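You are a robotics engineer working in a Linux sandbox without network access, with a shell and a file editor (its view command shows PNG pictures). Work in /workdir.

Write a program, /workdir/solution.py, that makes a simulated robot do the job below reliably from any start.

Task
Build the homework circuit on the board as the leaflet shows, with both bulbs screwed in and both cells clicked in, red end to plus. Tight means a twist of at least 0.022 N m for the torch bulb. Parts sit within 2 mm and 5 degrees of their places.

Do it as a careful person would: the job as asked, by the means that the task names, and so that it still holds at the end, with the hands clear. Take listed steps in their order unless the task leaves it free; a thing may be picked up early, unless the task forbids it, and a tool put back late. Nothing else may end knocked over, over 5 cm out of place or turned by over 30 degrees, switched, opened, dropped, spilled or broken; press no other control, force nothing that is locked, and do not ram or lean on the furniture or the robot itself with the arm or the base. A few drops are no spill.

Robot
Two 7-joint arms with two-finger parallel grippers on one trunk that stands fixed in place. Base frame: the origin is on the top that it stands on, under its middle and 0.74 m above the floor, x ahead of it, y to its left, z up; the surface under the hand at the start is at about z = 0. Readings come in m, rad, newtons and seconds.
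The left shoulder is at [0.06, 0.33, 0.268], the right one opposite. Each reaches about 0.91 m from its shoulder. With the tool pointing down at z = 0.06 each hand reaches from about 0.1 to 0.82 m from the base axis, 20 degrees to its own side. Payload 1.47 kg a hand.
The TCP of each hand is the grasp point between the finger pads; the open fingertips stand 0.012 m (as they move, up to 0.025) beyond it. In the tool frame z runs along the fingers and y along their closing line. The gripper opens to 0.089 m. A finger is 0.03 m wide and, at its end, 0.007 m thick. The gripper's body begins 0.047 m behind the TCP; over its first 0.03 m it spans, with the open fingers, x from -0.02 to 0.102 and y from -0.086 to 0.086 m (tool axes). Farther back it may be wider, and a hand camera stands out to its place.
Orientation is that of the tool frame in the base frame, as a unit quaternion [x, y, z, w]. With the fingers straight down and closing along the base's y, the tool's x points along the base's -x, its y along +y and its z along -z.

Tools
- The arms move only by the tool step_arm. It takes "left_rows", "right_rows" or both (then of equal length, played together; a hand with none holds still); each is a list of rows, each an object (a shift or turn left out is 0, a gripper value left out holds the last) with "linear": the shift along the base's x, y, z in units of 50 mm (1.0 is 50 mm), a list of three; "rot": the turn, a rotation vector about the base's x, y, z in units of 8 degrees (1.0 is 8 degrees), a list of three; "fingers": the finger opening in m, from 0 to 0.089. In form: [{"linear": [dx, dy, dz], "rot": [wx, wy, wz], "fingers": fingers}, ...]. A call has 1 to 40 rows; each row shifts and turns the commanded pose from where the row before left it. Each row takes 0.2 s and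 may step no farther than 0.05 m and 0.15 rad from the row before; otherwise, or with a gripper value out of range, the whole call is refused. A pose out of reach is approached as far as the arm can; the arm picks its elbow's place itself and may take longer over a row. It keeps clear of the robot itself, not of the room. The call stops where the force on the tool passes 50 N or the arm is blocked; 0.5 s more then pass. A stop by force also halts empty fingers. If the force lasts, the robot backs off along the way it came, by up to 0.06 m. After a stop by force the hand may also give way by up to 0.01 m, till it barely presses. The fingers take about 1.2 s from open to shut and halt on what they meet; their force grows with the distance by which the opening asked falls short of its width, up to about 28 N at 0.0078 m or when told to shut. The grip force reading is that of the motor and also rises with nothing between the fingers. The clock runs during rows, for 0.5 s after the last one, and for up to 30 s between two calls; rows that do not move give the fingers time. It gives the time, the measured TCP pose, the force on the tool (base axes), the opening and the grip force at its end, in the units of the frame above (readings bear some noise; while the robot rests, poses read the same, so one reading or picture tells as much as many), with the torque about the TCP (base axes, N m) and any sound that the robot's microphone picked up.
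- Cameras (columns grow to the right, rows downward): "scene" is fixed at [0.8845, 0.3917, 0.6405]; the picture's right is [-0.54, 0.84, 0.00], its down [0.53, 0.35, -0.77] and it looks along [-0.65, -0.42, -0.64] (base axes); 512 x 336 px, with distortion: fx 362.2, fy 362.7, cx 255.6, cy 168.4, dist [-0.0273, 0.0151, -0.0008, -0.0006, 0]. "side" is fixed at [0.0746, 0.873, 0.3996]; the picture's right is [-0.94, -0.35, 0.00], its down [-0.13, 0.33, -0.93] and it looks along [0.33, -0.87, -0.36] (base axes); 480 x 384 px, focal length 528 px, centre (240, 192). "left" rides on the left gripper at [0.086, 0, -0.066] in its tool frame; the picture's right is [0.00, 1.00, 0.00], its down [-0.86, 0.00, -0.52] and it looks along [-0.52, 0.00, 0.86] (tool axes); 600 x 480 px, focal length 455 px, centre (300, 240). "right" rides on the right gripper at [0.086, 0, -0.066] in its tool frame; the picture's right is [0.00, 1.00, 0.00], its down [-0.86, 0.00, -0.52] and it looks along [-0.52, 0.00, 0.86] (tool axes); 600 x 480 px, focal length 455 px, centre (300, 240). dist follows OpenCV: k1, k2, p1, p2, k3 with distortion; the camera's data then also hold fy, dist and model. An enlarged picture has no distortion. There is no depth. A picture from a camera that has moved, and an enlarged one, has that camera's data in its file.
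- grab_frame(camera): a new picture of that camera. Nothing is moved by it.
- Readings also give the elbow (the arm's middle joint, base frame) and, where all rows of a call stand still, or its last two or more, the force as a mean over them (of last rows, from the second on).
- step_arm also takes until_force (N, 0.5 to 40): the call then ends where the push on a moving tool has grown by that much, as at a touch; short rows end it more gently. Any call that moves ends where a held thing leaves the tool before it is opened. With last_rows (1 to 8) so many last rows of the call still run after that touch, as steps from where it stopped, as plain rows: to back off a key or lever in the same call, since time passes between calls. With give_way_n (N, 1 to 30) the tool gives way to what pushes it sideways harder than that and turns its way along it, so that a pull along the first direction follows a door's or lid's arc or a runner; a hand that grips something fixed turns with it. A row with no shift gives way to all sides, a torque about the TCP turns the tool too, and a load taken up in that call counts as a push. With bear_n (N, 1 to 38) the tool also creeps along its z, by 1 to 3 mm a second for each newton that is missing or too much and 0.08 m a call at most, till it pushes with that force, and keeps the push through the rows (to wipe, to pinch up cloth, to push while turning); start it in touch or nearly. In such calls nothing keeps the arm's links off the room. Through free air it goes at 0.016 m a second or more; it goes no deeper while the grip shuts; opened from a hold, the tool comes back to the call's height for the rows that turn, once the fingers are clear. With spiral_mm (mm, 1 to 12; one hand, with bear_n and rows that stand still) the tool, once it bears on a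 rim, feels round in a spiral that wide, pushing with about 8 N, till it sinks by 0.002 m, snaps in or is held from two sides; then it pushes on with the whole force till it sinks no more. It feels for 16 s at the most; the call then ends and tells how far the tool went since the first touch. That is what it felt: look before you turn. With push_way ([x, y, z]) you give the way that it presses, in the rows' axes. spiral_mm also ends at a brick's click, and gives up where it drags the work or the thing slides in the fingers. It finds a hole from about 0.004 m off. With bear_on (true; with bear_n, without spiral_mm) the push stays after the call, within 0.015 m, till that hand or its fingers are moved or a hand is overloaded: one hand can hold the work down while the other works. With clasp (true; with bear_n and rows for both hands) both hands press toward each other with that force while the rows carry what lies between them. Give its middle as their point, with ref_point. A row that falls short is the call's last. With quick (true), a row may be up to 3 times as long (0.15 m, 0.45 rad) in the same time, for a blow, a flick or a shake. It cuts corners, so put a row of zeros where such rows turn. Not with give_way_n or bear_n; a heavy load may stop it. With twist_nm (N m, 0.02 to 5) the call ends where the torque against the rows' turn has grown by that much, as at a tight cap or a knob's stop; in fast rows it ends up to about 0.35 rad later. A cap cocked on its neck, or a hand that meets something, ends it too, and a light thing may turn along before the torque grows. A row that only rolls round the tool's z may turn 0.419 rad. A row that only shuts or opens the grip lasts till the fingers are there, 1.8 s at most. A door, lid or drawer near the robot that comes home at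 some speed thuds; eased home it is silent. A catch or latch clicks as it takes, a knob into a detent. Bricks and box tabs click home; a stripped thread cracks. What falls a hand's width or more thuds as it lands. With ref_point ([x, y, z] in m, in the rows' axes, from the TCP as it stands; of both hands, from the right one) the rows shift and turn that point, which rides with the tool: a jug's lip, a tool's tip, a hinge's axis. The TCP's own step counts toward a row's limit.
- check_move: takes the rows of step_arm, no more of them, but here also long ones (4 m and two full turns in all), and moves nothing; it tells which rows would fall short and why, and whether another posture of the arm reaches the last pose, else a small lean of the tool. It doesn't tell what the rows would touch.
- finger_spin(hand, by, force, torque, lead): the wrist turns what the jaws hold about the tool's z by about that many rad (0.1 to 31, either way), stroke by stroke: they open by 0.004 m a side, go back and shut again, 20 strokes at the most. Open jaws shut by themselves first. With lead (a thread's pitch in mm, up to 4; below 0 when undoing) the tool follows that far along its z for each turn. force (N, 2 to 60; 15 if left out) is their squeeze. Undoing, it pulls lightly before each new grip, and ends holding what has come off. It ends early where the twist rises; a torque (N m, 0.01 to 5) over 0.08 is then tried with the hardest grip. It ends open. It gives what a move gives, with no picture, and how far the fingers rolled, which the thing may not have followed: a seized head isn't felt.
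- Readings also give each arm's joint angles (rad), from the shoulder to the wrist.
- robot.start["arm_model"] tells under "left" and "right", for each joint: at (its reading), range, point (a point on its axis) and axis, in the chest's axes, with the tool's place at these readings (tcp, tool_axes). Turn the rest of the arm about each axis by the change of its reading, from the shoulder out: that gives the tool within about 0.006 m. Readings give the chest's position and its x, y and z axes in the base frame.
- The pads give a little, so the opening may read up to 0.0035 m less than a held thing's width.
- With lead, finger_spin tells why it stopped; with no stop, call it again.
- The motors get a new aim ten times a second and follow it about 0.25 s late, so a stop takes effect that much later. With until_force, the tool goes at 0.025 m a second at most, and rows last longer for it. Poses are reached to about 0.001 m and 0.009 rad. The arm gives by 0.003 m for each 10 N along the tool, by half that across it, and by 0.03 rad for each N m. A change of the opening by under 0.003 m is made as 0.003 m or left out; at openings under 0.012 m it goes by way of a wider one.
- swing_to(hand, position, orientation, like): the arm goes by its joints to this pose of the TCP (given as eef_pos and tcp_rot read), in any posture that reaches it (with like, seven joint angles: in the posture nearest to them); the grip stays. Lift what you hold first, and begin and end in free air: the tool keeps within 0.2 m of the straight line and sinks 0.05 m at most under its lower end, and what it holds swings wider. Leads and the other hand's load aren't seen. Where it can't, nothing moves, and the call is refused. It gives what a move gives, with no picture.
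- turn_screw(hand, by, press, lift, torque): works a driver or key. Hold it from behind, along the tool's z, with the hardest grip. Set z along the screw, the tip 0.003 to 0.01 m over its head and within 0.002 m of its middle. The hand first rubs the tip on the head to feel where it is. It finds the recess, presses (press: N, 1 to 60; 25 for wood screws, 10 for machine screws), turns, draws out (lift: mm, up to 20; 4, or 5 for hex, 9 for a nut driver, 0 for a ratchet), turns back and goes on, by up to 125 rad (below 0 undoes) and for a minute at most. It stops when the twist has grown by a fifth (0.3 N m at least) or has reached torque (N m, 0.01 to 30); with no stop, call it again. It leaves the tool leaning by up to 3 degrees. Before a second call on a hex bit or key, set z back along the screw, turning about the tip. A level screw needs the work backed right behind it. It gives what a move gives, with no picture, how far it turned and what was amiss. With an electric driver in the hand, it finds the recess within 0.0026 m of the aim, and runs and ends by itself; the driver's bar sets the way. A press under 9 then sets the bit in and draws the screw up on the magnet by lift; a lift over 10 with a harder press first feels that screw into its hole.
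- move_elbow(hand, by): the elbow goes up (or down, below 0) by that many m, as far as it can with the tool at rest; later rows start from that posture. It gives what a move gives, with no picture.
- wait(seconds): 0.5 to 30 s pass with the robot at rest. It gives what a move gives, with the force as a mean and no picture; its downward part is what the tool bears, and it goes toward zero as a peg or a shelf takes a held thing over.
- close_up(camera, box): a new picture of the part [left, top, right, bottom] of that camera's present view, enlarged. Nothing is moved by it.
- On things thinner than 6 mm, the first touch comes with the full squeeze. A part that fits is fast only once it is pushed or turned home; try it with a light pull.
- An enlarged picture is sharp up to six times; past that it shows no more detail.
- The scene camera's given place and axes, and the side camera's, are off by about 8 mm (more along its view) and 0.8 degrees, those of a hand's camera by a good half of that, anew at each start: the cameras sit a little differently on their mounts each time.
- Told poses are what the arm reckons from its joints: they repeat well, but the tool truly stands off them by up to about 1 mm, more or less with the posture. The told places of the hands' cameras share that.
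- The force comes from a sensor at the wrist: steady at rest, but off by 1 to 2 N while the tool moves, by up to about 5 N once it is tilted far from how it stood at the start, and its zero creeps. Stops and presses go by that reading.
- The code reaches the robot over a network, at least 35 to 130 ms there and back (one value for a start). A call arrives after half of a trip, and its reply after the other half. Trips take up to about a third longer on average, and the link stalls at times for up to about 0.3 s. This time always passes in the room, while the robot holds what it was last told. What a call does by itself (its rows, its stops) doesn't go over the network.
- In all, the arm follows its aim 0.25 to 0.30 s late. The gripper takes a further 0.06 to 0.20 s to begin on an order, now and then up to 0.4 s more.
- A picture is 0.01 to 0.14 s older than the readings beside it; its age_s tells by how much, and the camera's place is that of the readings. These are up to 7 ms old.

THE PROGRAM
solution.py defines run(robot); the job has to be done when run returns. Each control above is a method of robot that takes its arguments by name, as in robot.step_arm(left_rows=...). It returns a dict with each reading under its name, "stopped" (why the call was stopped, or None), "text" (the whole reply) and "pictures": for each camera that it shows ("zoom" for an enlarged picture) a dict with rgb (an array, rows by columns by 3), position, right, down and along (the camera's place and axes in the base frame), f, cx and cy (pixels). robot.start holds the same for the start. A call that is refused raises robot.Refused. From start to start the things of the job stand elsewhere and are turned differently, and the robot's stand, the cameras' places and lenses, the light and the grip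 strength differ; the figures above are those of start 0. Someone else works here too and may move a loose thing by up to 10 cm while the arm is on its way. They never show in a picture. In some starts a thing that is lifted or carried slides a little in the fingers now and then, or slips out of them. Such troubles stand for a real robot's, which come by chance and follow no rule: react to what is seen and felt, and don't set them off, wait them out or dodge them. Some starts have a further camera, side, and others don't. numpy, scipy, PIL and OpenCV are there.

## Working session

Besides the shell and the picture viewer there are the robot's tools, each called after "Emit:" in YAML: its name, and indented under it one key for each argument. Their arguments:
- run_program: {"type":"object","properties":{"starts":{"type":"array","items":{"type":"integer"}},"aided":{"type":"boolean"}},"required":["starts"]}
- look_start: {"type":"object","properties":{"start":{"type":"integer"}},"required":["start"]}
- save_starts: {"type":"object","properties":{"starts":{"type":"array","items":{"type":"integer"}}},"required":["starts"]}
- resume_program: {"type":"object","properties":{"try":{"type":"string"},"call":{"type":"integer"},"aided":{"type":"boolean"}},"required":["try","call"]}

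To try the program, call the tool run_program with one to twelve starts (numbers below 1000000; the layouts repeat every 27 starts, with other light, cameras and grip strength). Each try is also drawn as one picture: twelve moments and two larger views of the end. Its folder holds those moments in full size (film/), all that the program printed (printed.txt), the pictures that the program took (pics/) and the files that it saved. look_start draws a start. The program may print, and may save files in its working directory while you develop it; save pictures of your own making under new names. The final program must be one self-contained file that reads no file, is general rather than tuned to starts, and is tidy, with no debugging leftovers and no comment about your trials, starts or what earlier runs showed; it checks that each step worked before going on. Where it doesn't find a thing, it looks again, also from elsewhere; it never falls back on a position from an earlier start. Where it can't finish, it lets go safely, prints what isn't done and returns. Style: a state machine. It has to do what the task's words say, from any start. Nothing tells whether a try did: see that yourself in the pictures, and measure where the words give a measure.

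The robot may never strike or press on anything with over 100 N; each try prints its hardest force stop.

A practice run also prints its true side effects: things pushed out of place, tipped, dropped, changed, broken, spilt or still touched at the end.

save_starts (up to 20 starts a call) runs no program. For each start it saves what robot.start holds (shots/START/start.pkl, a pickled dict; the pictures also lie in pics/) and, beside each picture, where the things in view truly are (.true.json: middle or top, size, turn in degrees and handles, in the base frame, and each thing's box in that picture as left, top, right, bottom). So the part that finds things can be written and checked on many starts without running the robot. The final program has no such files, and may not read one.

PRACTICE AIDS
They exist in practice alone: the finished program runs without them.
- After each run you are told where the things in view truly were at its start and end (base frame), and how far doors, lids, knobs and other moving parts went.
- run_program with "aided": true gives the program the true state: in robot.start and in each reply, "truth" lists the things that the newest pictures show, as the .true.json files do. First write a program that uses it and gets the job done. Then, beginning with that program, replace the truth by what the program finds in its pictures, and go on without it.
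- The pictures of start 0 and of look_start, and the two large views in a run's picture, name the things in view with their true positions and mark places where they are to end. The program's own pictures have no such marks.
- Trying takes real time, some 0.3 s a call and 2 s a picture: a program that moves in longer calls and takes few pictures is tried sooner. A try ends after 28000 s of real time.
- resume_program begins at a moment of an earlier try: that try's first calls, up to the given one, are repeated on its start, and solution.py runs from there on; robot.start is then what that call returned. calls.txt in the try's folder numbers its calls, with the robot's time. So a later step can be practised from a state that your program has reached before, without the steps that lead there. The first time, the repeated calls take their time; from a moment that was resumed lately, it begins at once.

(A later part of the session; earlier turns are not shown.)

```bash
cd /workdir; cat src/i_plan.py src/j_scout.py
```

```text
# ---------------------------------------------------------------------------------------------------------------------
# Choosing how to move a part
# ---------------------------------------------------------------------------------------------------------------------

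HOVER = 0.055
FINGER_ROOM = 0.0045
EASY = 4.0
TIGHT = 0.0008
SQUARE_YAWS = (0, 90, 180, 270)
TOPPLE = 25 * DEG
STEEPEST = 67 * DEG


@dataclass(frozen=True)
class Grip:
    """A way to take a lying part: the hand's yaw against it and its lean, in degrees, and how far it is off the middle.

    At a yaw of 0 or 180 the pads meet the part's sides, at 90 or 270 its ends; other yaws serve in narrow places.
    A shallow grip keeps the fingertips above the rack's pegs or the board's pins.
    """
    yaw: int
    lean: int = 0
    offset: float = 0.0
    shallow: bool = False
    room: float = FINGER_ROOM

    @property
    def askew(self):
        return self.yaw % 90 != 0

    def footprint(self, part):
        bed = turn(z=heading(part.pose)) if part.kind == "bulb" else part.pose @ inverse(part.lying)
        return frame(part.pose[:3, 3], bed[:3, :3]) @ turn(z=self.yaw * DEG)

    def span(self, part):
        """From where to where the part reaches along the fingers' closing line."""
        across = apply(inverse(self.footprint(part)) @ part.pose, BODIES[part.kind])[:, 1]
        return np.array([across.min(), across.max()])

    def width(self, part):
        return np.ptp(self.span(part))

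    def least_width(self, part):
        """The part's width once it has settled between the pads."""
        return (Grip(0) if self.askew else self).width(part)

    def opening(self, part):
        return self.width(part) + 2 * self.room

    def tool(self, part):
        """The tool pose that puts the pads on the part, with the fingertips just clear of what it lies on."""
        lean = self.lean * DEG
        depth = 0.0062 if self.lean else 0.0042
        if self.shallow:
            depth = -0.0007 if part.kind in ROUND else -0.0035
        pad_x = -0.0107 * np.clip(self.lean / 35, -1, 1)
        pad_z = fingertip(self.width(part)) - (depth - (0.0155 - abs(pad_x)) * abs(np.sin(lean))) / np.cos(lean)
        return (self.footprint(part) @ shift(self.offset, self.span(part).mean()) @ turn(y=lean) @ TOOL_DOWN
                @ shift(-pad_x, 0, -pad_z))

    def suits(self, part):
        """Whether the pads reach far enough over the part to hold it, and keep off a switch's button."""
        if part.kind == "switch" and abs(self.footprint(part)[:3, 1] @ part.pose[:3, 2]) > 0.1:
            return False
        if self.shallow:
            return part.kind != "bulb" or self.yaw % 180 == 0
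        if self.yaw % 180 == 0 and part.kind != "bulb" and not part.tipped:
            return True
        x, _, z = (inverse(self.tool(part)) @ part.pose)[:3, 3]
        return min(0.0155 - abs(x), fingertip(self.width(part)) - z) > (0.002 if part.kind in ROUND else -0.003)

    def cost(self):
        return 0.5 * (self.yaw % 180 != 0) + self.shallow + 60 * abs(self.offset) + 0.025 * abs(self.lean)

    def fits_slot(self, part):
        """Whether a part taken this way can go straight to its place."""
        if self.yaw % 180 or self.shallow or part.tipped or abs(self.offset) > 0.008:
            return False
        return {"bulb": self.lean >= 50, "cell": self.lean == 0}.get(part.kind, True)


def combine(yaws, leans, offsets=(0.0,), **options):
    return [Grip(*choice, **options) for choice in itertools.product(yaws, leans, offsets)]


def tight_grips(part, yaws):
    """Grips for narrow places."""
    offsets = (0.0, 0.004, -0.004, 0.007, -0.007, 0.011, -0.011)
    found = combine(yaws, (0, 12, -12, 24, -24, 36, -36, 50, -50), offsets, room=0.0028)
    found += combine([yaw for yaw in yaws if yaw % 90 == 0], (0,), offsets, room=0.0028, shallow=True)
    return [grip for grip in found if grip.suits(part)]


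def square_grips(part):
    sides, ends, leans = (0, 180), (90, 270), (0, 15, -15, 30, -30)
    if part.kind == "bulb":
        found = combine(sides, leans) + combine(sides, (0,), (0.009, -0.009)) + combine((180,), (55, 50, 60))
    else:
        found = combine(sides, leans, (0.0, 0.006, -0.006, 0.014, -0.014))
    found += combine(ends, leans) + combine(ends, (0,), (0.006, -0.006, 0.011, -0.011))
    if part.raised:
        found += combine(sides, (0,), (0.0, 0.007, -0.007), shallow=True)
    return sorted(found, key=Grip.cost)


def righting_ways(part):
    """The poses on the table from which a tipped part topples the right way up, or from its top onto a side."""
    for lying in LYINGS[part.kind][3:5] if part.lying[2, 2] < -0.5 else LYINGS[part.kind][:1]:
        roll = rotation_vector(lying @ inverse(part.lying))
        yield resting(part.kind, turn(*(roll - TOPPLE * unit(roll))) @ part.lying)


def can_lay(grip, part, pose):
    """Whether the hand keeps above the table when it brings a part into this pose."""
    tool, balls = pose @ inverse(part.pose) @ grip.tool(part), hand_balls(grip.opening(part))
    return -tool[2, 2] > np.cos(STEEPEST) and (apply(tool, balls[:, :3])[:, 2] - balls[:, 3]).min() > 2 * TIGHT


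@dataclass
class Stance:
    """A clear tool pose, the straight way up from it, and the posture at the top of that way."""
    tool: np.ndarray
    way: np.ndarray
    hover: np.ndarray
    cost: float


@dataclass
class Move:
    """A part's way to its slot, or to a free spot on the table if there is no slot."""
    arm: Arm
    part: Part
    grip: Grip
    pick: Stance
    goal: np.ndarray
    place: Stance
    slot: Slot = None

    @property
    def cost(self):
        return self.pick.cost + self.place.cost + min(self.grip.cost(), 1.0)


def pick_total(pick):
    _, grip, stance = pick
    return stance.cost + grip.cost()


class Planner:
    def __init__(self, room):
        self.room = room
        self.failures = []

    @contextmanager
    def attempt(self, tool):
        """Counts a tool pose as failed, so that other ones are preferred, unless the block runs to its end."""
        self.failures.append(tool)
        yield
        self.failures.pop()

    def hand_cost(self, tool, gap, ignore):
        """What it costs to have the hand at a pose: nothing in the open, and None where it would touch."""
        balls = hand_balls(gap)
        centres, radii = apply(tool, balls[:, :3]), balls[:, 3]
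        room = np.minimum(self.room.clearance(centres, radii, ignore), self.room.fixed_clearance(centres, radii))
        body = radii > 0.015
        if min(room.min(), self.room.guard_clearance(tool, gap)) < TIGHT or room[body].min() < 0.004:
            return None
        failed = sum(3 * close_to(tool, failure, 0.005, 12 * DEG) + close_to(tool, failure, 0.025, 25 * DEG)
                     for failure in self.failures)
        return 100 * max(0.025 - room[body].min(), 0) + 400 * max(0.003 - room.min(), 0) + failed

    def pick_cost(self, part, grip):
        """What a grip risks beyond the hand's cost, above all by fingertips that may come down on low woodwork."""
        balls = hand_balls(grip.opening(part))
        tips = apply(grip.tool(part), balls[balls[:, 3] < 0.005, :3])
        near = np.interp(self.room.wood_distance(tips), (0, 0.01), (1, 0)) * (tips[:, 2] < 0.022)
        return 2 * grip.askew + (0 if grip.shallow and part.raised else 3 * near.max() + 10 * near.mean())

    def stance(self, arm, tool, gap, ignore, may_slant=False):
        cost = self.hand_cost(tool, gap, ignore)
        found = cost is not None and arm.best_posture(tool, gap, TIGHT, ignore)
        if not found:
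            return None
        for slant in (0, 1) if may_slant else (0,):
            way = HOVER * np.append(-slant * tool[:2, 2], 1)
            postures = arm.chain.along(found[0], [shift(*share * way) @ tool for share in (0.25, 0.5, 0.75, 1)])
            if len(postures) == 5 and arm.clearance(postures, gap, ignore).min() >= TIGHT:
                swivel = np.linalg.norm(postures[-1] - postures[0])
                return Stance(tool, way, postures[-1], cost + arm.chain.strain(postures).max() + swivel + 0.3 * slant)
        return None

    def picks(self, part, grips):
        for grip, arm in itertools.product(grips, self.room.arms):
            stance = self.stance(arm, grip.tool(part), grip.opening(part), (part,), may_slant=True)
            if stance:
                stance.cost += self.pick_cost(part, grip)
                yield arm, grip, stance

    def seats(self, slot):
        """The poses in which a part fills a slot."""
        seat = self.room.board @ slot.pose
        if slot.kind == "bulb":
            return [seat @ turn(x=roll) for roll in np.arange(0, 360, 20) * DEG]
        return [seat] if slot.kind == "cell" else [seat, seat @ turn(z=np.pi)]

    def placing(self, arm, part, hold, gap, slot):
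        """The best (seat, stance) for putting a held part into a slot, or None."""
        stances = [(seat, self.stance(arm, shift(z=slot.entry) @ seat @ inverse(hold), gap, (part,)))
                   for seat in self.seats(slot)]
        return min((item for item in stances if item[1]), key=lambda item: item[1].cost, default=None)

    def direct(self, part, slot, placings=None):
        """The best move that takes a part straight to its slot, or None."""
        best, placings = None, {} if placings is None else placings
        for arm, grip, pick in self.picks(part, [grip for grip in square_grips(part) if grip.fits_slot(part)]):
            if best and best.cost < min(grip.cost(), 1.0) + 0.7:
                break
            if (arm, grip) not in placings:
                hold = inverse(pick.tool) @ part.pose
                placings[arm, grip] = self.placing(arm, part, hold, grip.opening(part), slot)
            if placings[arm, grip]:
                move = Move(arm, part, grip, pick, *placings[arm, grip], slot)
                best = move if best is None or move.cost < best.cost else best
        return best

    def free_spots(self, part):
        """Roomy places on the table, those on the part's way to the board first."""
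        middle = self.room.board[:3, 3]
        spots = np.array([(x, middle[1] + y, 0.015)
                          for x in np.arange(0.1, 0.5, 0.02) for y in np.arange(-0.44, 0.45, 0.02)])
        ring = [beside(spots, bearing, 0.03, 0) for bearing in np.arange(0, 360, 30) * DEG]
        room = self.room.clearance(np.stack([spots, *ring], 1), 0.0, (part,)).min(1)
        body = self.room.fixed_clearance(spots + (0, 0, 0.077), 0.0)
        spots = spots[(room > 0.012) & (body > 0.08) & (self.room.wood_distance(spots) > 0.04)]
        costs = np.linalg.norm(spots - middle, axis=1) + 0.4 * np.linalg.norm(spots - part.pose[:3, 3], axis=1)
        chosen = []
        for spot in spots[costs.argsort()]:
            if all(np.linalg.norm(spot - other) > 0.05 for other in chosen):
                chosen.append(spot)
        return chosen[:16]

    def onward_cost(self, part, slot, placings):
        """What it will cost to take a part from a free spot: to its slot, or to be righted."""
        if part.tipped:
            grips = [grip for grip in combine(SQUARE_YAWS, (0, -24), (-0.007,))
                     if any(can_lay(grip, part, way) for way in righting_ways(part))]
            return min(map(pick_total, self.picks(part, grips)), default=np.inf)
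        move = self.direct(part, slot, placings)
        return move.cost if move else np.inf

    def by_way_of_table(self, part, slot, picks, way):
        """The best move that lays a part this way on a free spot, and what it costs with the move after it."""
        best, placings = (None, np.inf), {}
        for spot in self.free_spots(part) if picks else ():
            for yaw in np.arange(0, 360, 30) * DEG:
                laid = Part(part.kind, shift(*spot[:2]) @ turn(z=yaw) @ way)
                moves = [Move(arm, part, grip, pick, laid.pose, place) for arm, grip, pick in picks
                         for place in [self.stance(arm, laid.pose @ inverse(part.pose) @ pick.tool,
                                                   grip.opening(part), (part,))] if place]
                move = min(moves, key=lambda move: move.cost, default=None)
                if move and move.cost < best[1]:
                    cost = move.cost + self.onward_cost(Part(part.kind, laid.flattened()), slot, placings)
                    best = (move, cost) if cost < best[1] else best
            if best[0] and best[1] < best[0].pick.cost + EASY * (1 + part.tipped):
                break
        return best

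    def easiest_picks(self, part, grips):
        """Each arm's best picks with these grips, no two of them turned alike."""
        costs = [self.hand_cost(grip.tool(part), grip.opening(part), (part,)) for grip in grips]
        rated = sorted(((cost + self.pick_cost(part, grip) + grip.cost(), grip)
                        for cost, grip in zip(costs, grips) if cost is not None), key=lambda item: item[0])
        best = {}
        for pick in sorted(itertools.islice(self.picks(part, [grip for _, grip in rated]), 40), key=pick_total):
            arm, grip, _ = pick
            best.setdefault((arm, grip.yaw, grip.lean), pick)
        return [pick for arm in self.room.arms for pick in [pick for pick in best.values() if pick[0] is arm][:3]]

    def righting(self, part, slot):
        """The best (move, cost) that rolls a tipped part toward the right way up."""
        grips = tight_grips(part, SQUARE_YAWS)
        return min((self.by_way_of_table(
            part, slot, self.easiest_picks(part, [grip for grip in grips if can_lay(grip, part, way)]), way)
            for way in righting_ways(part)), key=lambda item: item[1])

    def relocation(self, part, slot):
        """The best (move, cost) by way of the table. A tipped part is rolled on the way, if there is room for it."""
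        if part.tipped:
            rolled = self.righting(part, slot)
            if rolled[0]:
                return rolled
        grips = [] if part.tipped else [grip for grip in square_grips(part) if abs(grip.lean) <= 30]
        picks = self.easiest_picks(part, grips)
        if min(map(pick_total, picks), default=np.inf) > EASY:
            picks += self.easiest_picks(part, tight_grips(part, range(0, 360, 15)))
        return self.by_way_of_table(part, slot, picks, part.lying)

    def from_above(self, place, gap, yaws, part):
        """The best (arm, stance) that has the fingertips at a place on a part, pointing down, or None."""
        tools = [shift(*place) @ shift(z=fingertip(gap)) @ turn(z=yaw) @ TOOL_DOWN for yaw in yaws]
        found = [(arm, self.stance(arm, tool, gap, (part,))) for arm in self.room.arms for tool in tools]
        return min((item for item in found if item[1]), default=None,
                   key=lambda item: item[1].cost + 0.5 * item[0].effort(item[1].hover))

    def plan(self, parts, slot):
        """The next move toward filling a slot with one of these parts, or None."""
        moves = [move for move in (self.direct(part, slot) for part in parts) if move]
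        best = min(moves, key=lambda move: move.cost, default=None)
        if best and best.cost < EASY:
            return best
        for part in parts:
            detour, cost = self.relocation(part, slot)
            if detour and (best is None or cost + 1.0 < best.cost):
                return detour
        return best


# ---------------------------------------------------------------------------------------------------------------------
# Looking about
# ---------------------------------------------------------------------------------------------------------------------

BEARINGS = np.array([0, 120, 240, 60, 180, 300]) * DEG
GIVE = (0, 0.1, -0.1, 0.2, 0.3)
SWEEPS = 4
CLOSE_REACHES = (0.004, 0.002, 0.001, 0.001)
STEADY_SPREAD = np.array([0.0003, 0.0005, 0.00003, 0.0005, 0.0005, 0.0005])
SLID_SPREAD = np.array([0.003, 0.0005, 0.002, 0.0005, 0.03, 0.0005])


class Scout:
    """Takes the hand cameras about the table and keeps the room up to date with what they show."""

    def __init__(self, robot, room):
        self.robot, self.room = robot, room
        self.board_fits, self.look_alikes, self.circles = [], [], 0

    def rough_board(self):
        """The board's rough pose from the first camera that shows it, or None."""
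        for name in sorted(self.robot.start["pictures"], key=lambda name: name != "scene"):
            for picture in (self.robot.start["pictures"][name], self.robot.grab_frame(camera=name)["pictures"][name]):
                pose, score = find_board(View(picture, Camera()))
                if score > 0.45:
                    return pose
        return None

    def view(self, arm, target, eye, roll=None, give=GIVE):
        """A view of the target from about this eye, which may give toward the arm's base, or None."""
        toward = unit((arm.chain.shoulder - target) * (1, 1, 0))
        eyes = [(eye + toward * way, 6 * abs(way)) for way in give]
        rolls = np.arange(0, 360, 30) * DEG if roll is None else roll + np.arange(-30, 31, 15) * DEG
        if not arm.aim_camera(eyes, target, rolls):
            return None
        if arm.gap < 0.08 and arm.clearance(arm.posture[None], WIDE_OPEN)[0] > 0.01:
            arm.set_fingers(WIDE_OPEN)
        return arm.look()

    def views(self, sights):
        """Views for these (target, eye), each by the nearer arm or else by the farther one."""
        def rank(eye):
            return sorted(self.room.arms, key=lambda arm: np.linalg.norm(arm.chain.shoulder - eye))

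        taken = []
        for target, eye in sorted(sights, key=lambda sight: rank(sight[1])[0] is not self.room.busy):
            view = next(filter(None, (self.view(arm, target, eye) for arm in rank(eye))), None)
            taken += [view] if view else []
        return taken

    def board_views(self, arm, distance, height, fit, give):
        """Fits of the board in up to three views that are turned well apart."""
        middle, fits = self.room.board[:3, 3], []
        for bearing in BEARINGS:
            view = len(fits) < 3 and self.view(arm, middle, beside(middle, bearing, distance, height), bearing, give)
            fits += filter(None, [view and fit(view)])
        return fits

    def calibrate_from_afar(self):
        self.board_fits = []
        for arm in self.room.arms:
            fits = self.board_views(arm, 0.1, 0.46, lambda view: sight_board(view, self.room.board), GIVE)
            if len(fits) < 2:
                raise Trouble(f"the {arm.hand} camera did not see the board well enough")
            self.board_fits += fits
        self.room.board = calibrate(self.board_fits)
        return [fit.edges[0].view for fit in self.board_fits]

    def calibrate_closely(self):
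        for arm in sorted(self.room.arms, key=lambda arm: arm is not self.room.busy):
            self.board_fits += self.board_views(arm, 0.1, 0.17, self.board_in, (0,))
        self.room.board = calibrate(self.board_fits)

    def board_in(self, view, held=()):
        """The board's fit in a close view, or None if too little of it shows."""
        hiders = [box for part in [*self.room.parts, *held] for box in part.boxes()]
        fit = fit_board(view, self.room.board, [0.002] * 3 + [0.005] * 3, CLOSE_REACHES, hiders)
        return fit if fit.share > 0.6 else None

    def sweep(self, round_):
        """Views that cover the table about the board, from other places in each round."""
        middle, odd = self.room.board[1, 3], round_ % 2
        columns = middle + (np.arange(5 - odd) - 2 + odd / 2) * 0.22
        rows = (0.12, 0.42) if odd else (0.1, 0.32, 0.53)
        targets = [np.array([x, y, 0]) for index, y in enumerate(columns) for x in rows[::(-1) ** index]]
        sights = [(target, beside(target, 2.0 * round_, 0.05 * round_, 0.5)) for target in targets]
        if round_ == 0:
            sights += [(np.array([0.5, y, 0]), np.array([0.72, y, 0.48])) for y in columns[1:-1]]
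        return self.views(sights)

    def circle(self, place, distance=0.1, height=0.3):
        """Views of one place from all round, from other sides each time."""
        self.circles += 1
        return self.views([(place, beside(place, bearing + 0.8 * self.circles, distance, height))
                           for bearing in BEARINGS[:3]])

    def missing(self):
        return NEEDED - Counter(part.kind for part in self.room.parts)

    def hiders(self, part=None):
        """The boxes of the cradles' ends and of the parts other than this one."""
        return ([box for other in self.room.parts if other is not part for box in other.boxes()]
                + [box.moved(self.room.board) for box in CRADLE_WALLS])

    def confirmed(self, part, views):
        """A part that was found lying anyhow, as close views from the side show it, or None if they show none."""
        close, hiders = self.circle(part.pose[:3, 3], 0.13, 0.2), self.hiders(part)
        views = close + [view for view in views if view.shows(view.project(part.pose[:3, 3]), 15)][:3]
        fit = fit_rolled(part.kind, views, part.pose, hiders)
        sure, _, seen = seen_part(part.kind, fit, hiders)
        if sure > 0.6 and (len(close) < 2 or sureness(part.kind, fit, hiders)[:len(close)].max() > 0.6):
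            return seen
        self.look_alikes += part.boxes()
        return None

    def add_parts(self, views, tumbled, strict=True):
        """Puts the missing parts that these views show into the room, and tells whether all are there now."""
        for level, kind in itertools.product((0.0, 0.014), self.missing()):
            fit_at = fit_tumbled if tumbled and kind != "bulb" else fit_lying
            least = 0.85 if strict and kind == "bulb" else 0.65
            known = self.hiders() + self.look_alikes
            found = find_parts(kind, self.missing()[kind], views, known, level, fit_at, least)
            self.room.parts += filter(None, [self.confirmed(part, views) if tumbled else part for part in found])
        return not self.missing()

    def complete(self, views, first_round, tumbled):
        """Adds to the views till they show every part."""
        self.look_alikes = []
        for round_ in range(first_round, SWEEPS):
            if self.add_parts(views, tumbled, strict=round_ < 2):
                return True
            views += self.sweep(round_)
        return self.add_parts(views, tumbled=True, strict=False)

    def part_in(self, view, part, pose, spread):
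        """A part's pose as a close view shows it, or None if it is not about at the pose."""
        hiders = self.hiders(part)
        fit = fit_part(part.kind, [view], pose, spread, CLOSE_REACHES, hiders)
        return fit.pose if sureness(part.kind, fit, hiders)[0] > 0.55 else None

    def height_in(self, slot, views):
        """How far above its final pose the views show a slot's part, or None if they show none in the slot."""
        heights = []
        for view in views:
            fit = self.board_in(view)
            seat = (fit.pose if fit else self.room.board) @ slot.pose
            spread = np.append(abs(seat[:3, :3].T) @ (0.0003, 0.0003, 0.004), [0.005] * 3)
            pose = self.part_in(view, slot.part or Part(slot.kind, seat), shift(z=slot.entry / 2) @ seat, spread)
            if pose is not None and np.linalg.norm((pose - seat)[:2, 3]) < 0.002:
                heights.append((pose - seat)[2, 3])
        return np.median(heights) if heights else None


def hold_in(view, kind, hold):
    """A held part's pose in the tool frame. The pads keep it in their plane, but it may have slid and pitched."""
    steady = fit_part(kind, [view], view.tool @ hold, STEADY_SPREAD, (0.002, 0.001))
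    spread = np.append(SLID_SPREAD[0], STEADY_SPREAD[1:]) if kind == "bulb" else SLID_SPREAD
    slid = fit_part(kind, [view], view.tool @ hold, spread, (0.008, 0.005, 0.002, 0.001))
    return inverse(view.tool) @ (slid if slid.hits()[0] > 1.15 * steady.hits()[0] + 3 else steady).pose
```

```bash
cd /workdir; cat src/k_job.py; cat tools/debug_tail.py; cat tools/x_slip.py
```

```text
# ---------------------------------------------------------------------------------------------------------------------
# The job
# ---------------------------------------------------------------------------------------------------------------------

START_HEIGHT = 0.36
ABOVE_SEAT = 0.015
TOUCH = 4.0
CELL_PUSHES = (20.0, 40.0)
BULB_TWIST = 0.06
BULB_PITCH_MM = 1.8
MOST_SETBACKS = 14


def load_balls(kind, hold):
    """Balls that cover a held part, in the tool frame."""
    span = extent(kind)
    radius = span.half[1:].max()
    centres = [(x, 0, 0) for x in np.linspace(-1, 1, 5) * (span.half[0] - 0.7 * radius)]
    return np.insert(apply(hold @ span.pose, centres), 3, radius, axis=1)


class Job:
    """A state machine: each state is a method that returns the next state, or raises Trouble to get to recover."""

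    def __init__(self, robot):
        self.room = Room()
        self.arms = [Arm(robot, hand, self.room) for hand in ("left", "right")]
        self.scout = Scout(robot, self.room)
        self.planner = Planner(self.room)
        self.slots = circuit()
        self.slot = self.move = self.hold = self.seat = self.last_seen = None
        self.surveyed = False
        self.setbacks = self.misses = self.inspections = 0

    def run(self):
        state = self.get_bearings
        while state:
            try:
                state = state()
            except Trouble as trouble:
                print(f"{state.__name__}: {trouble}")
                self.setbacks += 1
                state = self.recover if self.setbacks < 2 * MOST_SETBACKS else None
        for slot in self.slots:
            if not slot.done:
                print(f"not done: {slot}")

    @property
    def arm(self):
        return self.room.busy

    def loose(self):
        placed = [slot.part for slot in self.slots]
        return [part for part in self.room.parts if part not in placed]

    def clearing(self, part):
        """A move that takes a part out of the way, or None."""
        slot = next(slot for slot in self.slots if slot.kind == part.kind and not slot.part)
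        return self.planner.relocation(part, slot)[0]

    def next_move(self):
        """A move that takes up what has fallen onto the board, or else one toward filling the slot, or None."""
        strays = [part for part in self.loose() if self.room.on_board(part)]
        for part in strays:
            move = self.planner.plan([part], self.slot) if part.kind == self.slot.kind else self.clearing(part)
            if move:
                return move
        parts = [part for part in self.loose() if part.kind == self.slot.kind and part not in strays]
        return self.planner.plan(parts, self.slot)

    def lose(self, part):
        """Forgets where a part is, and begins the search for it there."""
        if part in self.room.parts:
            self.room.parts.remove(part)
        if self.slot.part is part:
            self.slot.part = None
        self.last_seen = part.pose[:3, 3] * (1, 1, 0)
        self.setbacks += 1
        return self.search

    def holds(self):
        return self.arm.gap > self.move.grip.least_width(self.move.part) - 0.004

    def let_go(self, pose):
        arm, part = self.arm, self.move.part
        arm.set_fingers(self.move.grip.opening(part))
        part.pose, self.hold, arm.load = pose, None, NO_LOAD
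        self.room.parts.append(part)
        arm.back_off(self.move.place.way)

    def above_seat(self):
        return (self.arm.tool @ self.hold)[2, 3] - self.seat[2, 3]

    def sits(self, slot, views, above=0.0):
        """Whether the views show a part in the slot, no higher than this above its final pose."""
        height = self.scout.height_in(slot, views)
        return height is not None and height < above + 0.0025

    def hover_over(self, place, gap, yaws):
        """Takes the fingers straight above a place on the slot's part, and gives the tool pose at that place."""
        found = self.planner.from_above(place, gap, yaws, self.slot.part)
        if found is None:
            raise Trouble(f"no hand gets to {self.slot} from above")
        arm, stance = found
        arm.set_fingers(gap)
        with self.planner.attempt(stance.tool):
            arm.travel(stance.hover)
        return stance.tool

    # States: finding out what is where

    def get_bearings(self):
        for arm in self.arms:
            aside = 0.08 * np.sign(arm.chain.shoulder[1]) * (self.setbacks > 0)
            if not arm.line(shift(y=aside, z=max(START_HEIGHT - arm.tool[2, 3], 0)) @ arm.aim, stride=0.03):
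                raise Trouble(f"the {arm.hand} arm did not rise")
            arm.rest = arm.posture
        board = self.scout.rough_board()
        if board is None:
            raise Trouble("no camera shows the board")
        self.room.expect(board)
        for arm in self.arms:
            arm.find_rest()
        return self.survey

    def survey(self):
        views = self.scout.calibrate_from_afar() + self.scout.sweep(0)
        self.room.carve(views)
        self.scout.calibrate_closely()
        self.scout.complete(views, 1, tumbled=False)
        self.room.expect(self.room.board)
        self.room.carve(views)
        self.surveyed, self.setbacks = True, 0
        return self.choose

    def search(self):
        slot, views = self.slot, self.scout.circle(self.last_seen)
        if slot.part is None and slot.kind in self.scout.missing() and self.sits(slot, views, slot.entry):
            slot.part = Part(slot.kind, shift(z=slot.entry) @ self.room.board @ slot.pose)
            self.room.parts.append(slot.part)
        if not self.scout.complete(views, 0, tumbled=True):
            print(f"not found: {', '.join(self.scout.missing())}")
            self.setbacks += 4
        return self.choose

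    def choose(self):
        waiting = [slot for slot in self.slots if not slot.done]
        if self.setbacks >= MOST_SETBACKS:
            print("giving up after too many setbacks in a row")
            return self.finish
        if not waiting:
            return self.inspect
        for self.slot in (slot for slot in waiting if slot.step == waiting[0].step):
            if self.slot.part:
                return self.fasten()
            self.move = self.next_move()
            if self.move:
                return self.approach
        return self.make_room

    def make_room(self):
        """Takes a neighbour away from a part that no hand gets at, or else looks at that place afresh."""
        print(f"there is no way yet to fill {self.slot}")
        self.setbacks += 1
        wanted = [part for part in self.loose() if part.kind == self.slot.kind]
        for part, other in itertools.product(wanted, self.loose()):
            if other is not part and np.linalg.norm((other.pose - part.pose)[:3, 3]) < 0.07:
                self.move = self.clearing(other)
                if self.move:
                    return self.approach
        if wanted:
            self.room.carve(self.scout.circle(wanted[0].pose[:3, 3], 0.06))
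            return self.choose if self.setbacks % 3 else self.lose(wanted[0])
        self.last_seen = self.room.board[:3, 3]
        return self.search

    # States: moving a part

    def approach(self):
        arm, part, grip = self.move.arm, self.move.part, self.move.grip
        arm.set_fingers(grip.opening(part))
        with self.planner.attempt(self.move.pick.tool):
            arm.travel(self.move.pick.hover)
        spread = level_spread(part.pose) if part.lies_flat() else level_spread(part.pose, 0.004, 0.0005, 0.005)
        pose = self.scout.part_in(arm.look(), part, part.pose, spread)
        if pose is None:
            print(f"the {part.kind} is not where it was")
            self.planner.failures.append(self.move.pick.tool)
            return self.lose(part)
        part.pose = pose
        if self.planner.stance(arm, grip.tool(part), grip.opening(part), (part,), may_slant=True) is None:
            raise Trouble(f"there is no room for the fingers at the {part.kind}")
        return self.grasp

    def grasp(self):
        arm, part, grip = self.arm, self.move.part, self.move.grip
        tool, way = grip.tool(part), self.move.pick.way
        down = arm.line(shift(*way) @ tool, stride=0.005) and arm.lower(tool, TOUCH)
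        if not down and close_to(arm.tool, tool, 0.0015, 3 * DEG):
            down = arm.lift(0.0007)
        if down:
            arm.set_fingers(grip.least_width(part) - (0.006 if part.kind == "bulb" else 0.012))
        if not (down and self.holds() and arm.gap < grip.width(part) + 0.001):
            print(f"the fingers did not get hold of the {part.kind}")
            self.planner.failures.append(tool)
            arm.set_fingers(grip.opening(part))
            arm.back_off(way)
            return self.lose(part)
        self.hold = inverse(tool) @ part.pose
        self.hold[[0, 2], 3] = (inverse(arm.look().tool) @ part.pose)[[0, 2], 3]
        self.room.parts.remove(part)
        arm.load, self.misses = load_balls(part.kind, self.hold), 0
        if not (arm.back_off(way) and self.holds()):
            raise Trouble(f"the {part.kind} did not come up with the hand: {arm.reply['stopped']}")
        return self.carry

    def carry(self):
        self.arm.travel(self.move.place.hover)
        if not self.holds():
            raise Trouble(f"the {self.move.part.kind} has left the fingers")
        return self.align if self.move.slot else self.lay_down

    def lay_down(self):
        arm, part = self.arm, self.move.part
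        tool = self.move.goal @ inverse(self.hold)
        if arm.lower(shift(z=0.01) @ tool, TOUCH):
            arm.lower(shift(z=-0.004) @ tool, TOUCH, stride=0.001)
        if not self.holds() or arm.tool[2, 3] > tool[2, 3] + 0.012:
            raise Trouble(f"the {part.kind} did not get down to the table")
        self.let_go(self.move.goal)
        if self.move.grip.askew or not part.lies_flat():
            return self.lose(part)
        self.setbacks += 1
        return self.choose

    def align(self):
        arm, kind, gripped = self.arm, self.move.part.kind, self.hold
        on_board = inverse(self.room.board) @ self.move.goal
        for height in (ABOVE_SEAT + 0.005, ABOVE_SEAT):
            view = arm.look()
            self.hold = hold_in(view, kind, gripped)
            fit = self.scout.board_in(view, [Part(kind, view.tool @ self.hold)])
            self.seat = (fit.pose if fit else self.room.board) @ on_board
            goal = shift(z=height + self.slot.entry) @ self.seat @ inverse(self.hold)
            if not arm.lower(goal if height > ABOVE_SEAT else goal @ inverse(view.tool) @ arm.aim, TOUCH):
                raise Trouble(f"the {kind} did not get above its place: {arm.reply['stopped']}")
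        return self.insert

    def insert(self):
        arm, part, slot = self.arm, self.move.part, self.slot
        arm.lower(shift(z=-ABOVE_SEAT - 0.003) @ arm.aim, TOUCH, stride=0.001)
        if self.holds() and self.above_seat() > slot.entry + 0.002:
            arm.step([{}] * 3, bear_n=6, spiral_mm=4 + self.misses, push_way=[0, 0, -1])
            arm.aim = arm.tool
            if slot.entry and self.above_seat() < slot.entry - 0.003:
                raise Trouble(f"the {part.kind} went down beside its place")
        if not self.holds() or self.above_seat() > slot.entry + 0.002:
            raise Trouble(f"the {part.kind} did not go into its place")
        slot.part = part
        self.let_go(shift(z=slot.entry) @ self.move.goal)
        return self.fasten()

    # States: making a part fast and checking it

    def fasten(self):
        return {"cell": self.press, "bulb": self.screw}.get(self.slot.kind, self.check)

    def press(self):
        cell, seat = self.slot.part, self.room.board @ self.slot.pose
        tool = self.hover_over(seat[:3, 3] + (0, 0, CELL_RADIUS), 0.0, heading(seat) + np.array([0, np.pi]))
        arm = self.arm
        if arm.lower(shift(z=self.slot.entry + 0.005) @ tool, TOUCH):
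            for push in CELL_PUSHES:
                arm.lower(shift(z=-0.016) @ tool, push, stride=0.001)
                if "snap" in arm.reply["text"]:
                    break
        height = (arm.tool - tool)[2, 3]
        arm.lift(HOVER - height)
        arm.set_fingers(0.03)
        if abs(height) > self.slot.entry / 2:
            print("the cell did not click in")
            return self.lose(cell)
        cell.pose = seat
        return self.check

    def screw(self):
        bulb, seat = self.slot.part, self.room.board @ self.slot.pose
        tool = self.hover_over(bulb.pose[:3, 3] - (0, 0, 0.004), 2 * (GLASS_RADIUS + FINGER_ROOM),
                               np.arange(0, 360, 20) * DEG)
        arm = self.arm
        if not arm.lower(tool, TOUCH):
            print("the fingers did not get round the bulb")
            arm.rise()
            return self.lose(bulb)
        stopped = None
        for _ in range(2):
            stopped = stopped or arm.call("finger_spin", hand=arm.hand, by=16, force=20, torque=BULB_TWIST,
                                          lead=BULB_PITCH_MM)
        arm.aim = arm.tool
        arm.lift(HOVER)
        if "twist" not in (stopped or ""):
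            print(f"the bulb did not get tight: {stopped}")
            return self.lose(bulb)
        bulb.pose = seat
        return self.check

    def check(self):
        slot = self.slot
        if self.sits(slot, [self.arm.look()]) or self.sits(slot, self.scout.circle(slot.part.pose[:3, 3])):
            slot.done, self.setbacks = True, 0
            return self.choose
        print(f"{slot} does not sit right")
        return self.lose(slot.part)

    def inspect(self):
        """Looks the whole circuit over, and takes up again what is no longer in its place."""
        self.inspections += 1
        views = self.scout.circle(self.room.board[:3, 3])
        for slot in self.slots:
            slot.done = self.sits(slot, views)
        return self.finish if self.inspections > 2 or all(slot.done for slot in self.slots) else self.choose

    # States: mishaps and the end

    def recover(self):
        if not self.surveyed:
            self.room.busy = None
            return self.get_bearings if self.setbacks < 4 else None
        if self.hold is None:
            if self.arm:
                self.arm.rise()
            return self.choose
        arm, part = self.arm, self.move.part
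        if not self.holds():
            print(f"the {part.kind} has slipped out of the fingers")
            part.pose, self.hold, arm.load = arm.tool @ self.hold, None, NO_LOAD
            arm.rise()
            return self.lose(part)
        arm.lift(0.03 * (arm.tool[2, 3] < AMONG_PARTS))
        self.misses += 1
        return self.carry if self.misses < 2 else self.put_aside if self.misses < 6 else self.let_down

    def put_aside(self):
        """Takes a held part to a free spot, or else back to where it came from, to be gripped anew."""
        move = self.move
        self.planner.failures.append(move.place.tool)
        back = Move(move.arm, move.part, move.grip, move.pick, move.part.pose, move.pick)
        picks = [(move.arm, move.grip, move.pick)]
        self.move = self.planner.by_way_of_table(move.part, self.slot, picks, move.part.lying)[0] or back
        return self.carry

    def let_down(self):
        """Sets a held part down below the hand, when it can be taken nowhere else."""
        self.arm.lower(shift(z=-self.arm.tool[2, 3]) @ self.arm.aim, TOUCH, stride=0.01)
        self.let_go(self.arm.tool @ self.hold)
        return self.lose(self.move.part)

    def finish(self):
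        for arm in self.arms:
            arm.park()


def run(robot):
    Job(robot).run()


# ---- DEBUG ----
import zlib as _z, pickle as _pk, time as _tm, os as _os
_KIND={'blue link':'link','red switch block':'switch','green resistor block':'resistor','yellow bulb holder':'holder','red-tipped cell':'cell','torch bulb':'bulb'}
class _Spy:
    def __init__(s,robot):
        s.r=robot; s.start=robot.start; s.Refused=robot.Refused; s.n=0; s.job=None; s.state=''; s.log=open('log.txt','w',buffering=1); s.t0=_tm.time(); s.truth=None; s.pics=0
        _os.makedirs('rec',exist_ok=True); _pk.dump(dict(robot.start),open('rec/start.pkl','wb'))
    def say(s,*a): print(*a,file=s.log)
    def __getattr__(s,name):
        def f(**k):
            s.n+=1
            try: r=getattr(s.r,name)(**k)
            except s.Refused as e:
                s.say(s.n,name,'REFUSED',e,{a:np.round(b,3).tolist() for a,b in k.items() if a in('position','like')},'from',s.job.arm.posture.tolist(),'self',_selfroom(s.job.arm,k['like']) if 'like' in k else '')
                s.n-=1; raise
            j=s.job
            if name=='check_move': s.say(s.n,name,r['text'][:20],r['text'][-150:]); return r
            if name in('grab_frame','close_up'):
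                s.truth=r.get('truth'); s.pics+=1
                m=j.move
                _pk.dump(dict(n=s.n,state=s.state,cam=k['camera'],pic=list(r['pictures'].values())[0],truth=s.truth,hold=j.hold,board=j.room.board,
                    cams={a.hand:(a.camera.offset,a.camera.gains) for a in j.arms},gaps={a.hand:a.gap for a in j.arms},tools={a.hand:a.tool for a in j.arms},aims={a.hand:a.aim for a in j.arms},postures={a.hand:a.posture for a in j.arms},
                    parts=[(p.kind,p.pose) for p in j.room.parts],part=m and (m.part.kind,m.part.pose),goal=m and m.goal,grip=m and tuple(vars(m.grip).values())),open('rec/%04d.pkl'%s.n,'wb'))
                s.say(s.n,name,k['camera'])
            else:
                h=k.get('hand') or ('left' if 'left_rows' in k else 'right')
                o={a:b for a,b in k.items() if a not in('hand','position','orientation','like','left_rows','right_rows')}
                heard=[l for l in r['text'].split('\n') if l.startswith('heard') or 'since the first' in l or 'rolled' in l or 'strokes' in l]
                if name=='swing_to':
                    sr=_selfroom(j.arm,k['like']); dq=abs(r[h+'_joint angles']-np.array(k['like'])).max()
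                    if min(sr)<0.018 or dq>0.1: s.say(s.n,'swing',h[0],np.round(k['position'],3),'self',sr,'dq %.2f'%dq)
                if name not in('swing_to','wait') or r['stopped'] or heard:
                    s.say(s.n,name,h[0],len(k.get(h+'_rows',())),o or '',np.round(r[h+'_eef_pos'],4).tolist(),'F',np.round(r[h+'_contact_force'],1).tolist(),'gap',r[h+'_finger_gap'],r[h+'_gripper_force'],r['stopped'] or '',*heard)
            return r
        return f
def _selfroom(arm,q):
    c,r=arm.chain.balls(np.array([q]),hand_balls(arm.gap)); c=c[0]
    d=np.linalg.norm(c[LOWER_ARM,None]-c[UPPER_ARM],axis=-1)-r[LOWER_ARM,None]-r[UPPER_ARM]
    return [round(float(x),3) for x in (arm.room.fixed_clearance(c[8:],r[8:]).min(),d.min())]
def print(*a,**k):
    import builtins
    if 'file' not in k: _spy.say('>>',*a)
    builtins.print(*a,**k)
def _true(kind,near):
    t=_spy.truth
    c=[x for x in (t or []) if _KIND.get(x['name'])==kind]
    return min(c,key=lambda x:np.linalg.norm(np.array(x['centre'])-near),default=None)
def _wrap_state(name):
    g=getattr(Job,name)
    def f(self):
        _spy.state=name; m=self.move
        _spy.say('==',name,'t=%.0f'%(_tm.time()-_spy.t0),*([m.part.kind,m.arm.hand,m.grip,'slot' if m.slot else 'TABLE','cost %.1f'%m.cost,np.round(m.part.pose[:3,3],3),'->',np.round(m.goal[:3,3],3)] if name=='approach' else []))
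        if name=='choose' and not _os.path.exists('rec/room.pkl'): _dump_room(self)
        return g(self)
    f.__name__=name; setattr(Job,name,f)
for _n in 'get_bearings survey choose approach search grasp carry lay_down align insert check screw recover finish inspect put_aside press make_room let_down'.split():
    if hasattr(Job,_n): _wrap_state(_n)
_fp=fit_part
def fit_part(kind,views,pose,*a,**k):
    fit=_fp(kind,views,pose,*a,**k)
    if _spy.state not in('survey','search','inspect'):
        d=inverse(pose)@fit.pose; t=_true(kind,fit.pose[:3,3])
        _spy.say('   part',kind,'hits %d/%d sure %.2f'%(fit.hits()[0],fit.edges[0].sought,sureness(kind,fit,*a[2:3])[0]),'moved',np.round(d[:3,3]*1000,1),np.round(rotation_vector(d)/DEG,1),*(['err',np.round((fit.pose[:3,3]-t['centre']+(0,0,{'switch':.0055,'resistor':.0033,'holder':.005}.get(kind,0)))*1000,1),'yaw %.1f/%s'%(heading(fit.pose)/DEG,t['yaw'])] if t else []))
    return fit
_fb=fit_board
def fit_board(view,pose,*a,**k):
    fit=_fb(view,pose,*a,**k); d=inverse(pose)@fit.pose
    if _spy.state not in('inspect',): _spy.say('   board share %.2f n %d'%(fit.share,fit.edges[0].sought),'moved',np.round(d[:3,3]*1000,1),np.round(rotation_vector(d)/DEG,2))
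    return fit
_cal=calibrate
def calibrate(fits):
    b=_cal(fits); _spy.say('   calibrated',np.round(b[:3,3],4),round(heading(b)/DEG,2),[(np.round(a.camera.offset[:3,3]*1000,1),np.round(rotation_vector(a.camera.offset)/DEG,2)) for a in _spy.job.arms],np.round([np.median(abs(f.edges[0].misses(b))) for f in fits],1)); return b
def _dump_room(job): _pk.dump(dict(heights=job.room.heights,to_wood=job.room.to_wood,votes=_z.compress(_pk.dumps((job.room.free,job.room.blocked,job.room.lighter)),1),origin=job.room.origin,board=job.room.board,parts=[(p.kind,p.pose) for p in job.room.parts],rests=[a.rest for a in job.arms]),open('rec/room.pkl','wb'))
_hi=Scout.height_in
def _height_in(self,slot,views):
    h=_hi(self,slot,views); _spy.say('   height',slot.kind,h and round(h*1000,1)); return h
Scout.height_in=_height_in
def run(robot):
    global _spy
    _spy=_Spy(robot)
    if _RESUME:
        base='/workdir/runs/%s/rec/'%_RESUME[0]; ld=lambda f:_pk.load(open(base+f,'rb')); _spy.start=ld('start.pkl'); _pk.dump(_spy.start,open('rec/start.pkl','wb'))
    job=_spy.job=Job(_spy)
    if _RESUME:
        r=ld('room.pkl'); d=ld('%04d.pkl'%_RESUME[1]); room=job.room; room.expect(r['board']); room.heights=r['heights']; room.to_wood=r['to_wood']; room.measure()
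        if 'votes' in r: room.free,room.blocked,room.lighter=_pk.loads(_z.decompress(r['votes']))
        room.origin=r['origin']
        room.parts=[Part(*p) for p in d['parts']]; job.surveyed=True; _spy.n=_RESUME[2]
        for a,q in zip(job.arms,r['rests']):
            a.rest=q; a.reply=robot.start if a.hand+'_eef_pos' in robot.start else robot.wait(seconds=0.5); a.aim=a.tool; a.camera.offset,a.camera.gains=d['cams'][a.hand]
            if abs(a.posture-q).max()>0.1: room.busy=a
        for sl in job.slots:
            for p in room.parts:
                if p.kind==sl.kind and np.linalg.norm(p.pose[:3,3]-(room.board@sl.pose)[:3,3])<0.006: sl.part=p; sl.done=True
        job.get_bearings=_START(job) if '_START' in globals() else job.choose
    try: job.run()
    finally:
        _dump_room(job)
    print('real %.0f s, %d calls, %d pictures'%(_tm.time()-_spy.t0,_spy.n,_spy.pics))
# practice scenario: let parts fall while they are carried, and recover for real
_rng=None; _count=Counter()
def _carry(self,_old=Job.carry):
    global _rng
    _rng=_rng or np.random.default_rng(int(self.room.board[0,3]*1e7)%100000)
    kind=self.move.part.kind; arm=self.arm
    if self.misses==0 and self.setbacks<3 and sum(_count.values())<5 and _count[self.slot]==0 and _rng.random()<{'link':0.25}.get(kind,0.35):
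        _count[self.slot]+=1
        nodes=arm.route(self.move.place.hover); s=min(_rng.uniform(0.3,1.15),1)*(len(nodes)-1); i=min(int(s),len(nodes)-2)
        arm.travel(nodes[i]+(nodes[i+1]-nodes[i])*(s-i))
        _spy.say('FALL',kind,np.round((arm.tool@self.hold)[:3,3],3))
        arm.set_fingers(arm.gap+0.012); arm.set_fingers(0.006)
        raise Trouble('forced fall')
    return _old(self)
_carry.__name__='carry'; Job.carry=_carry
import builtins as _b
def print(*a,**k):
    if 'file' in k: _b.print(*a,**k)
    else:
        _spy.say('>>',*a)
        if str(a[0]).startswith(('not ','giving','real')): _b.print(*a)
```

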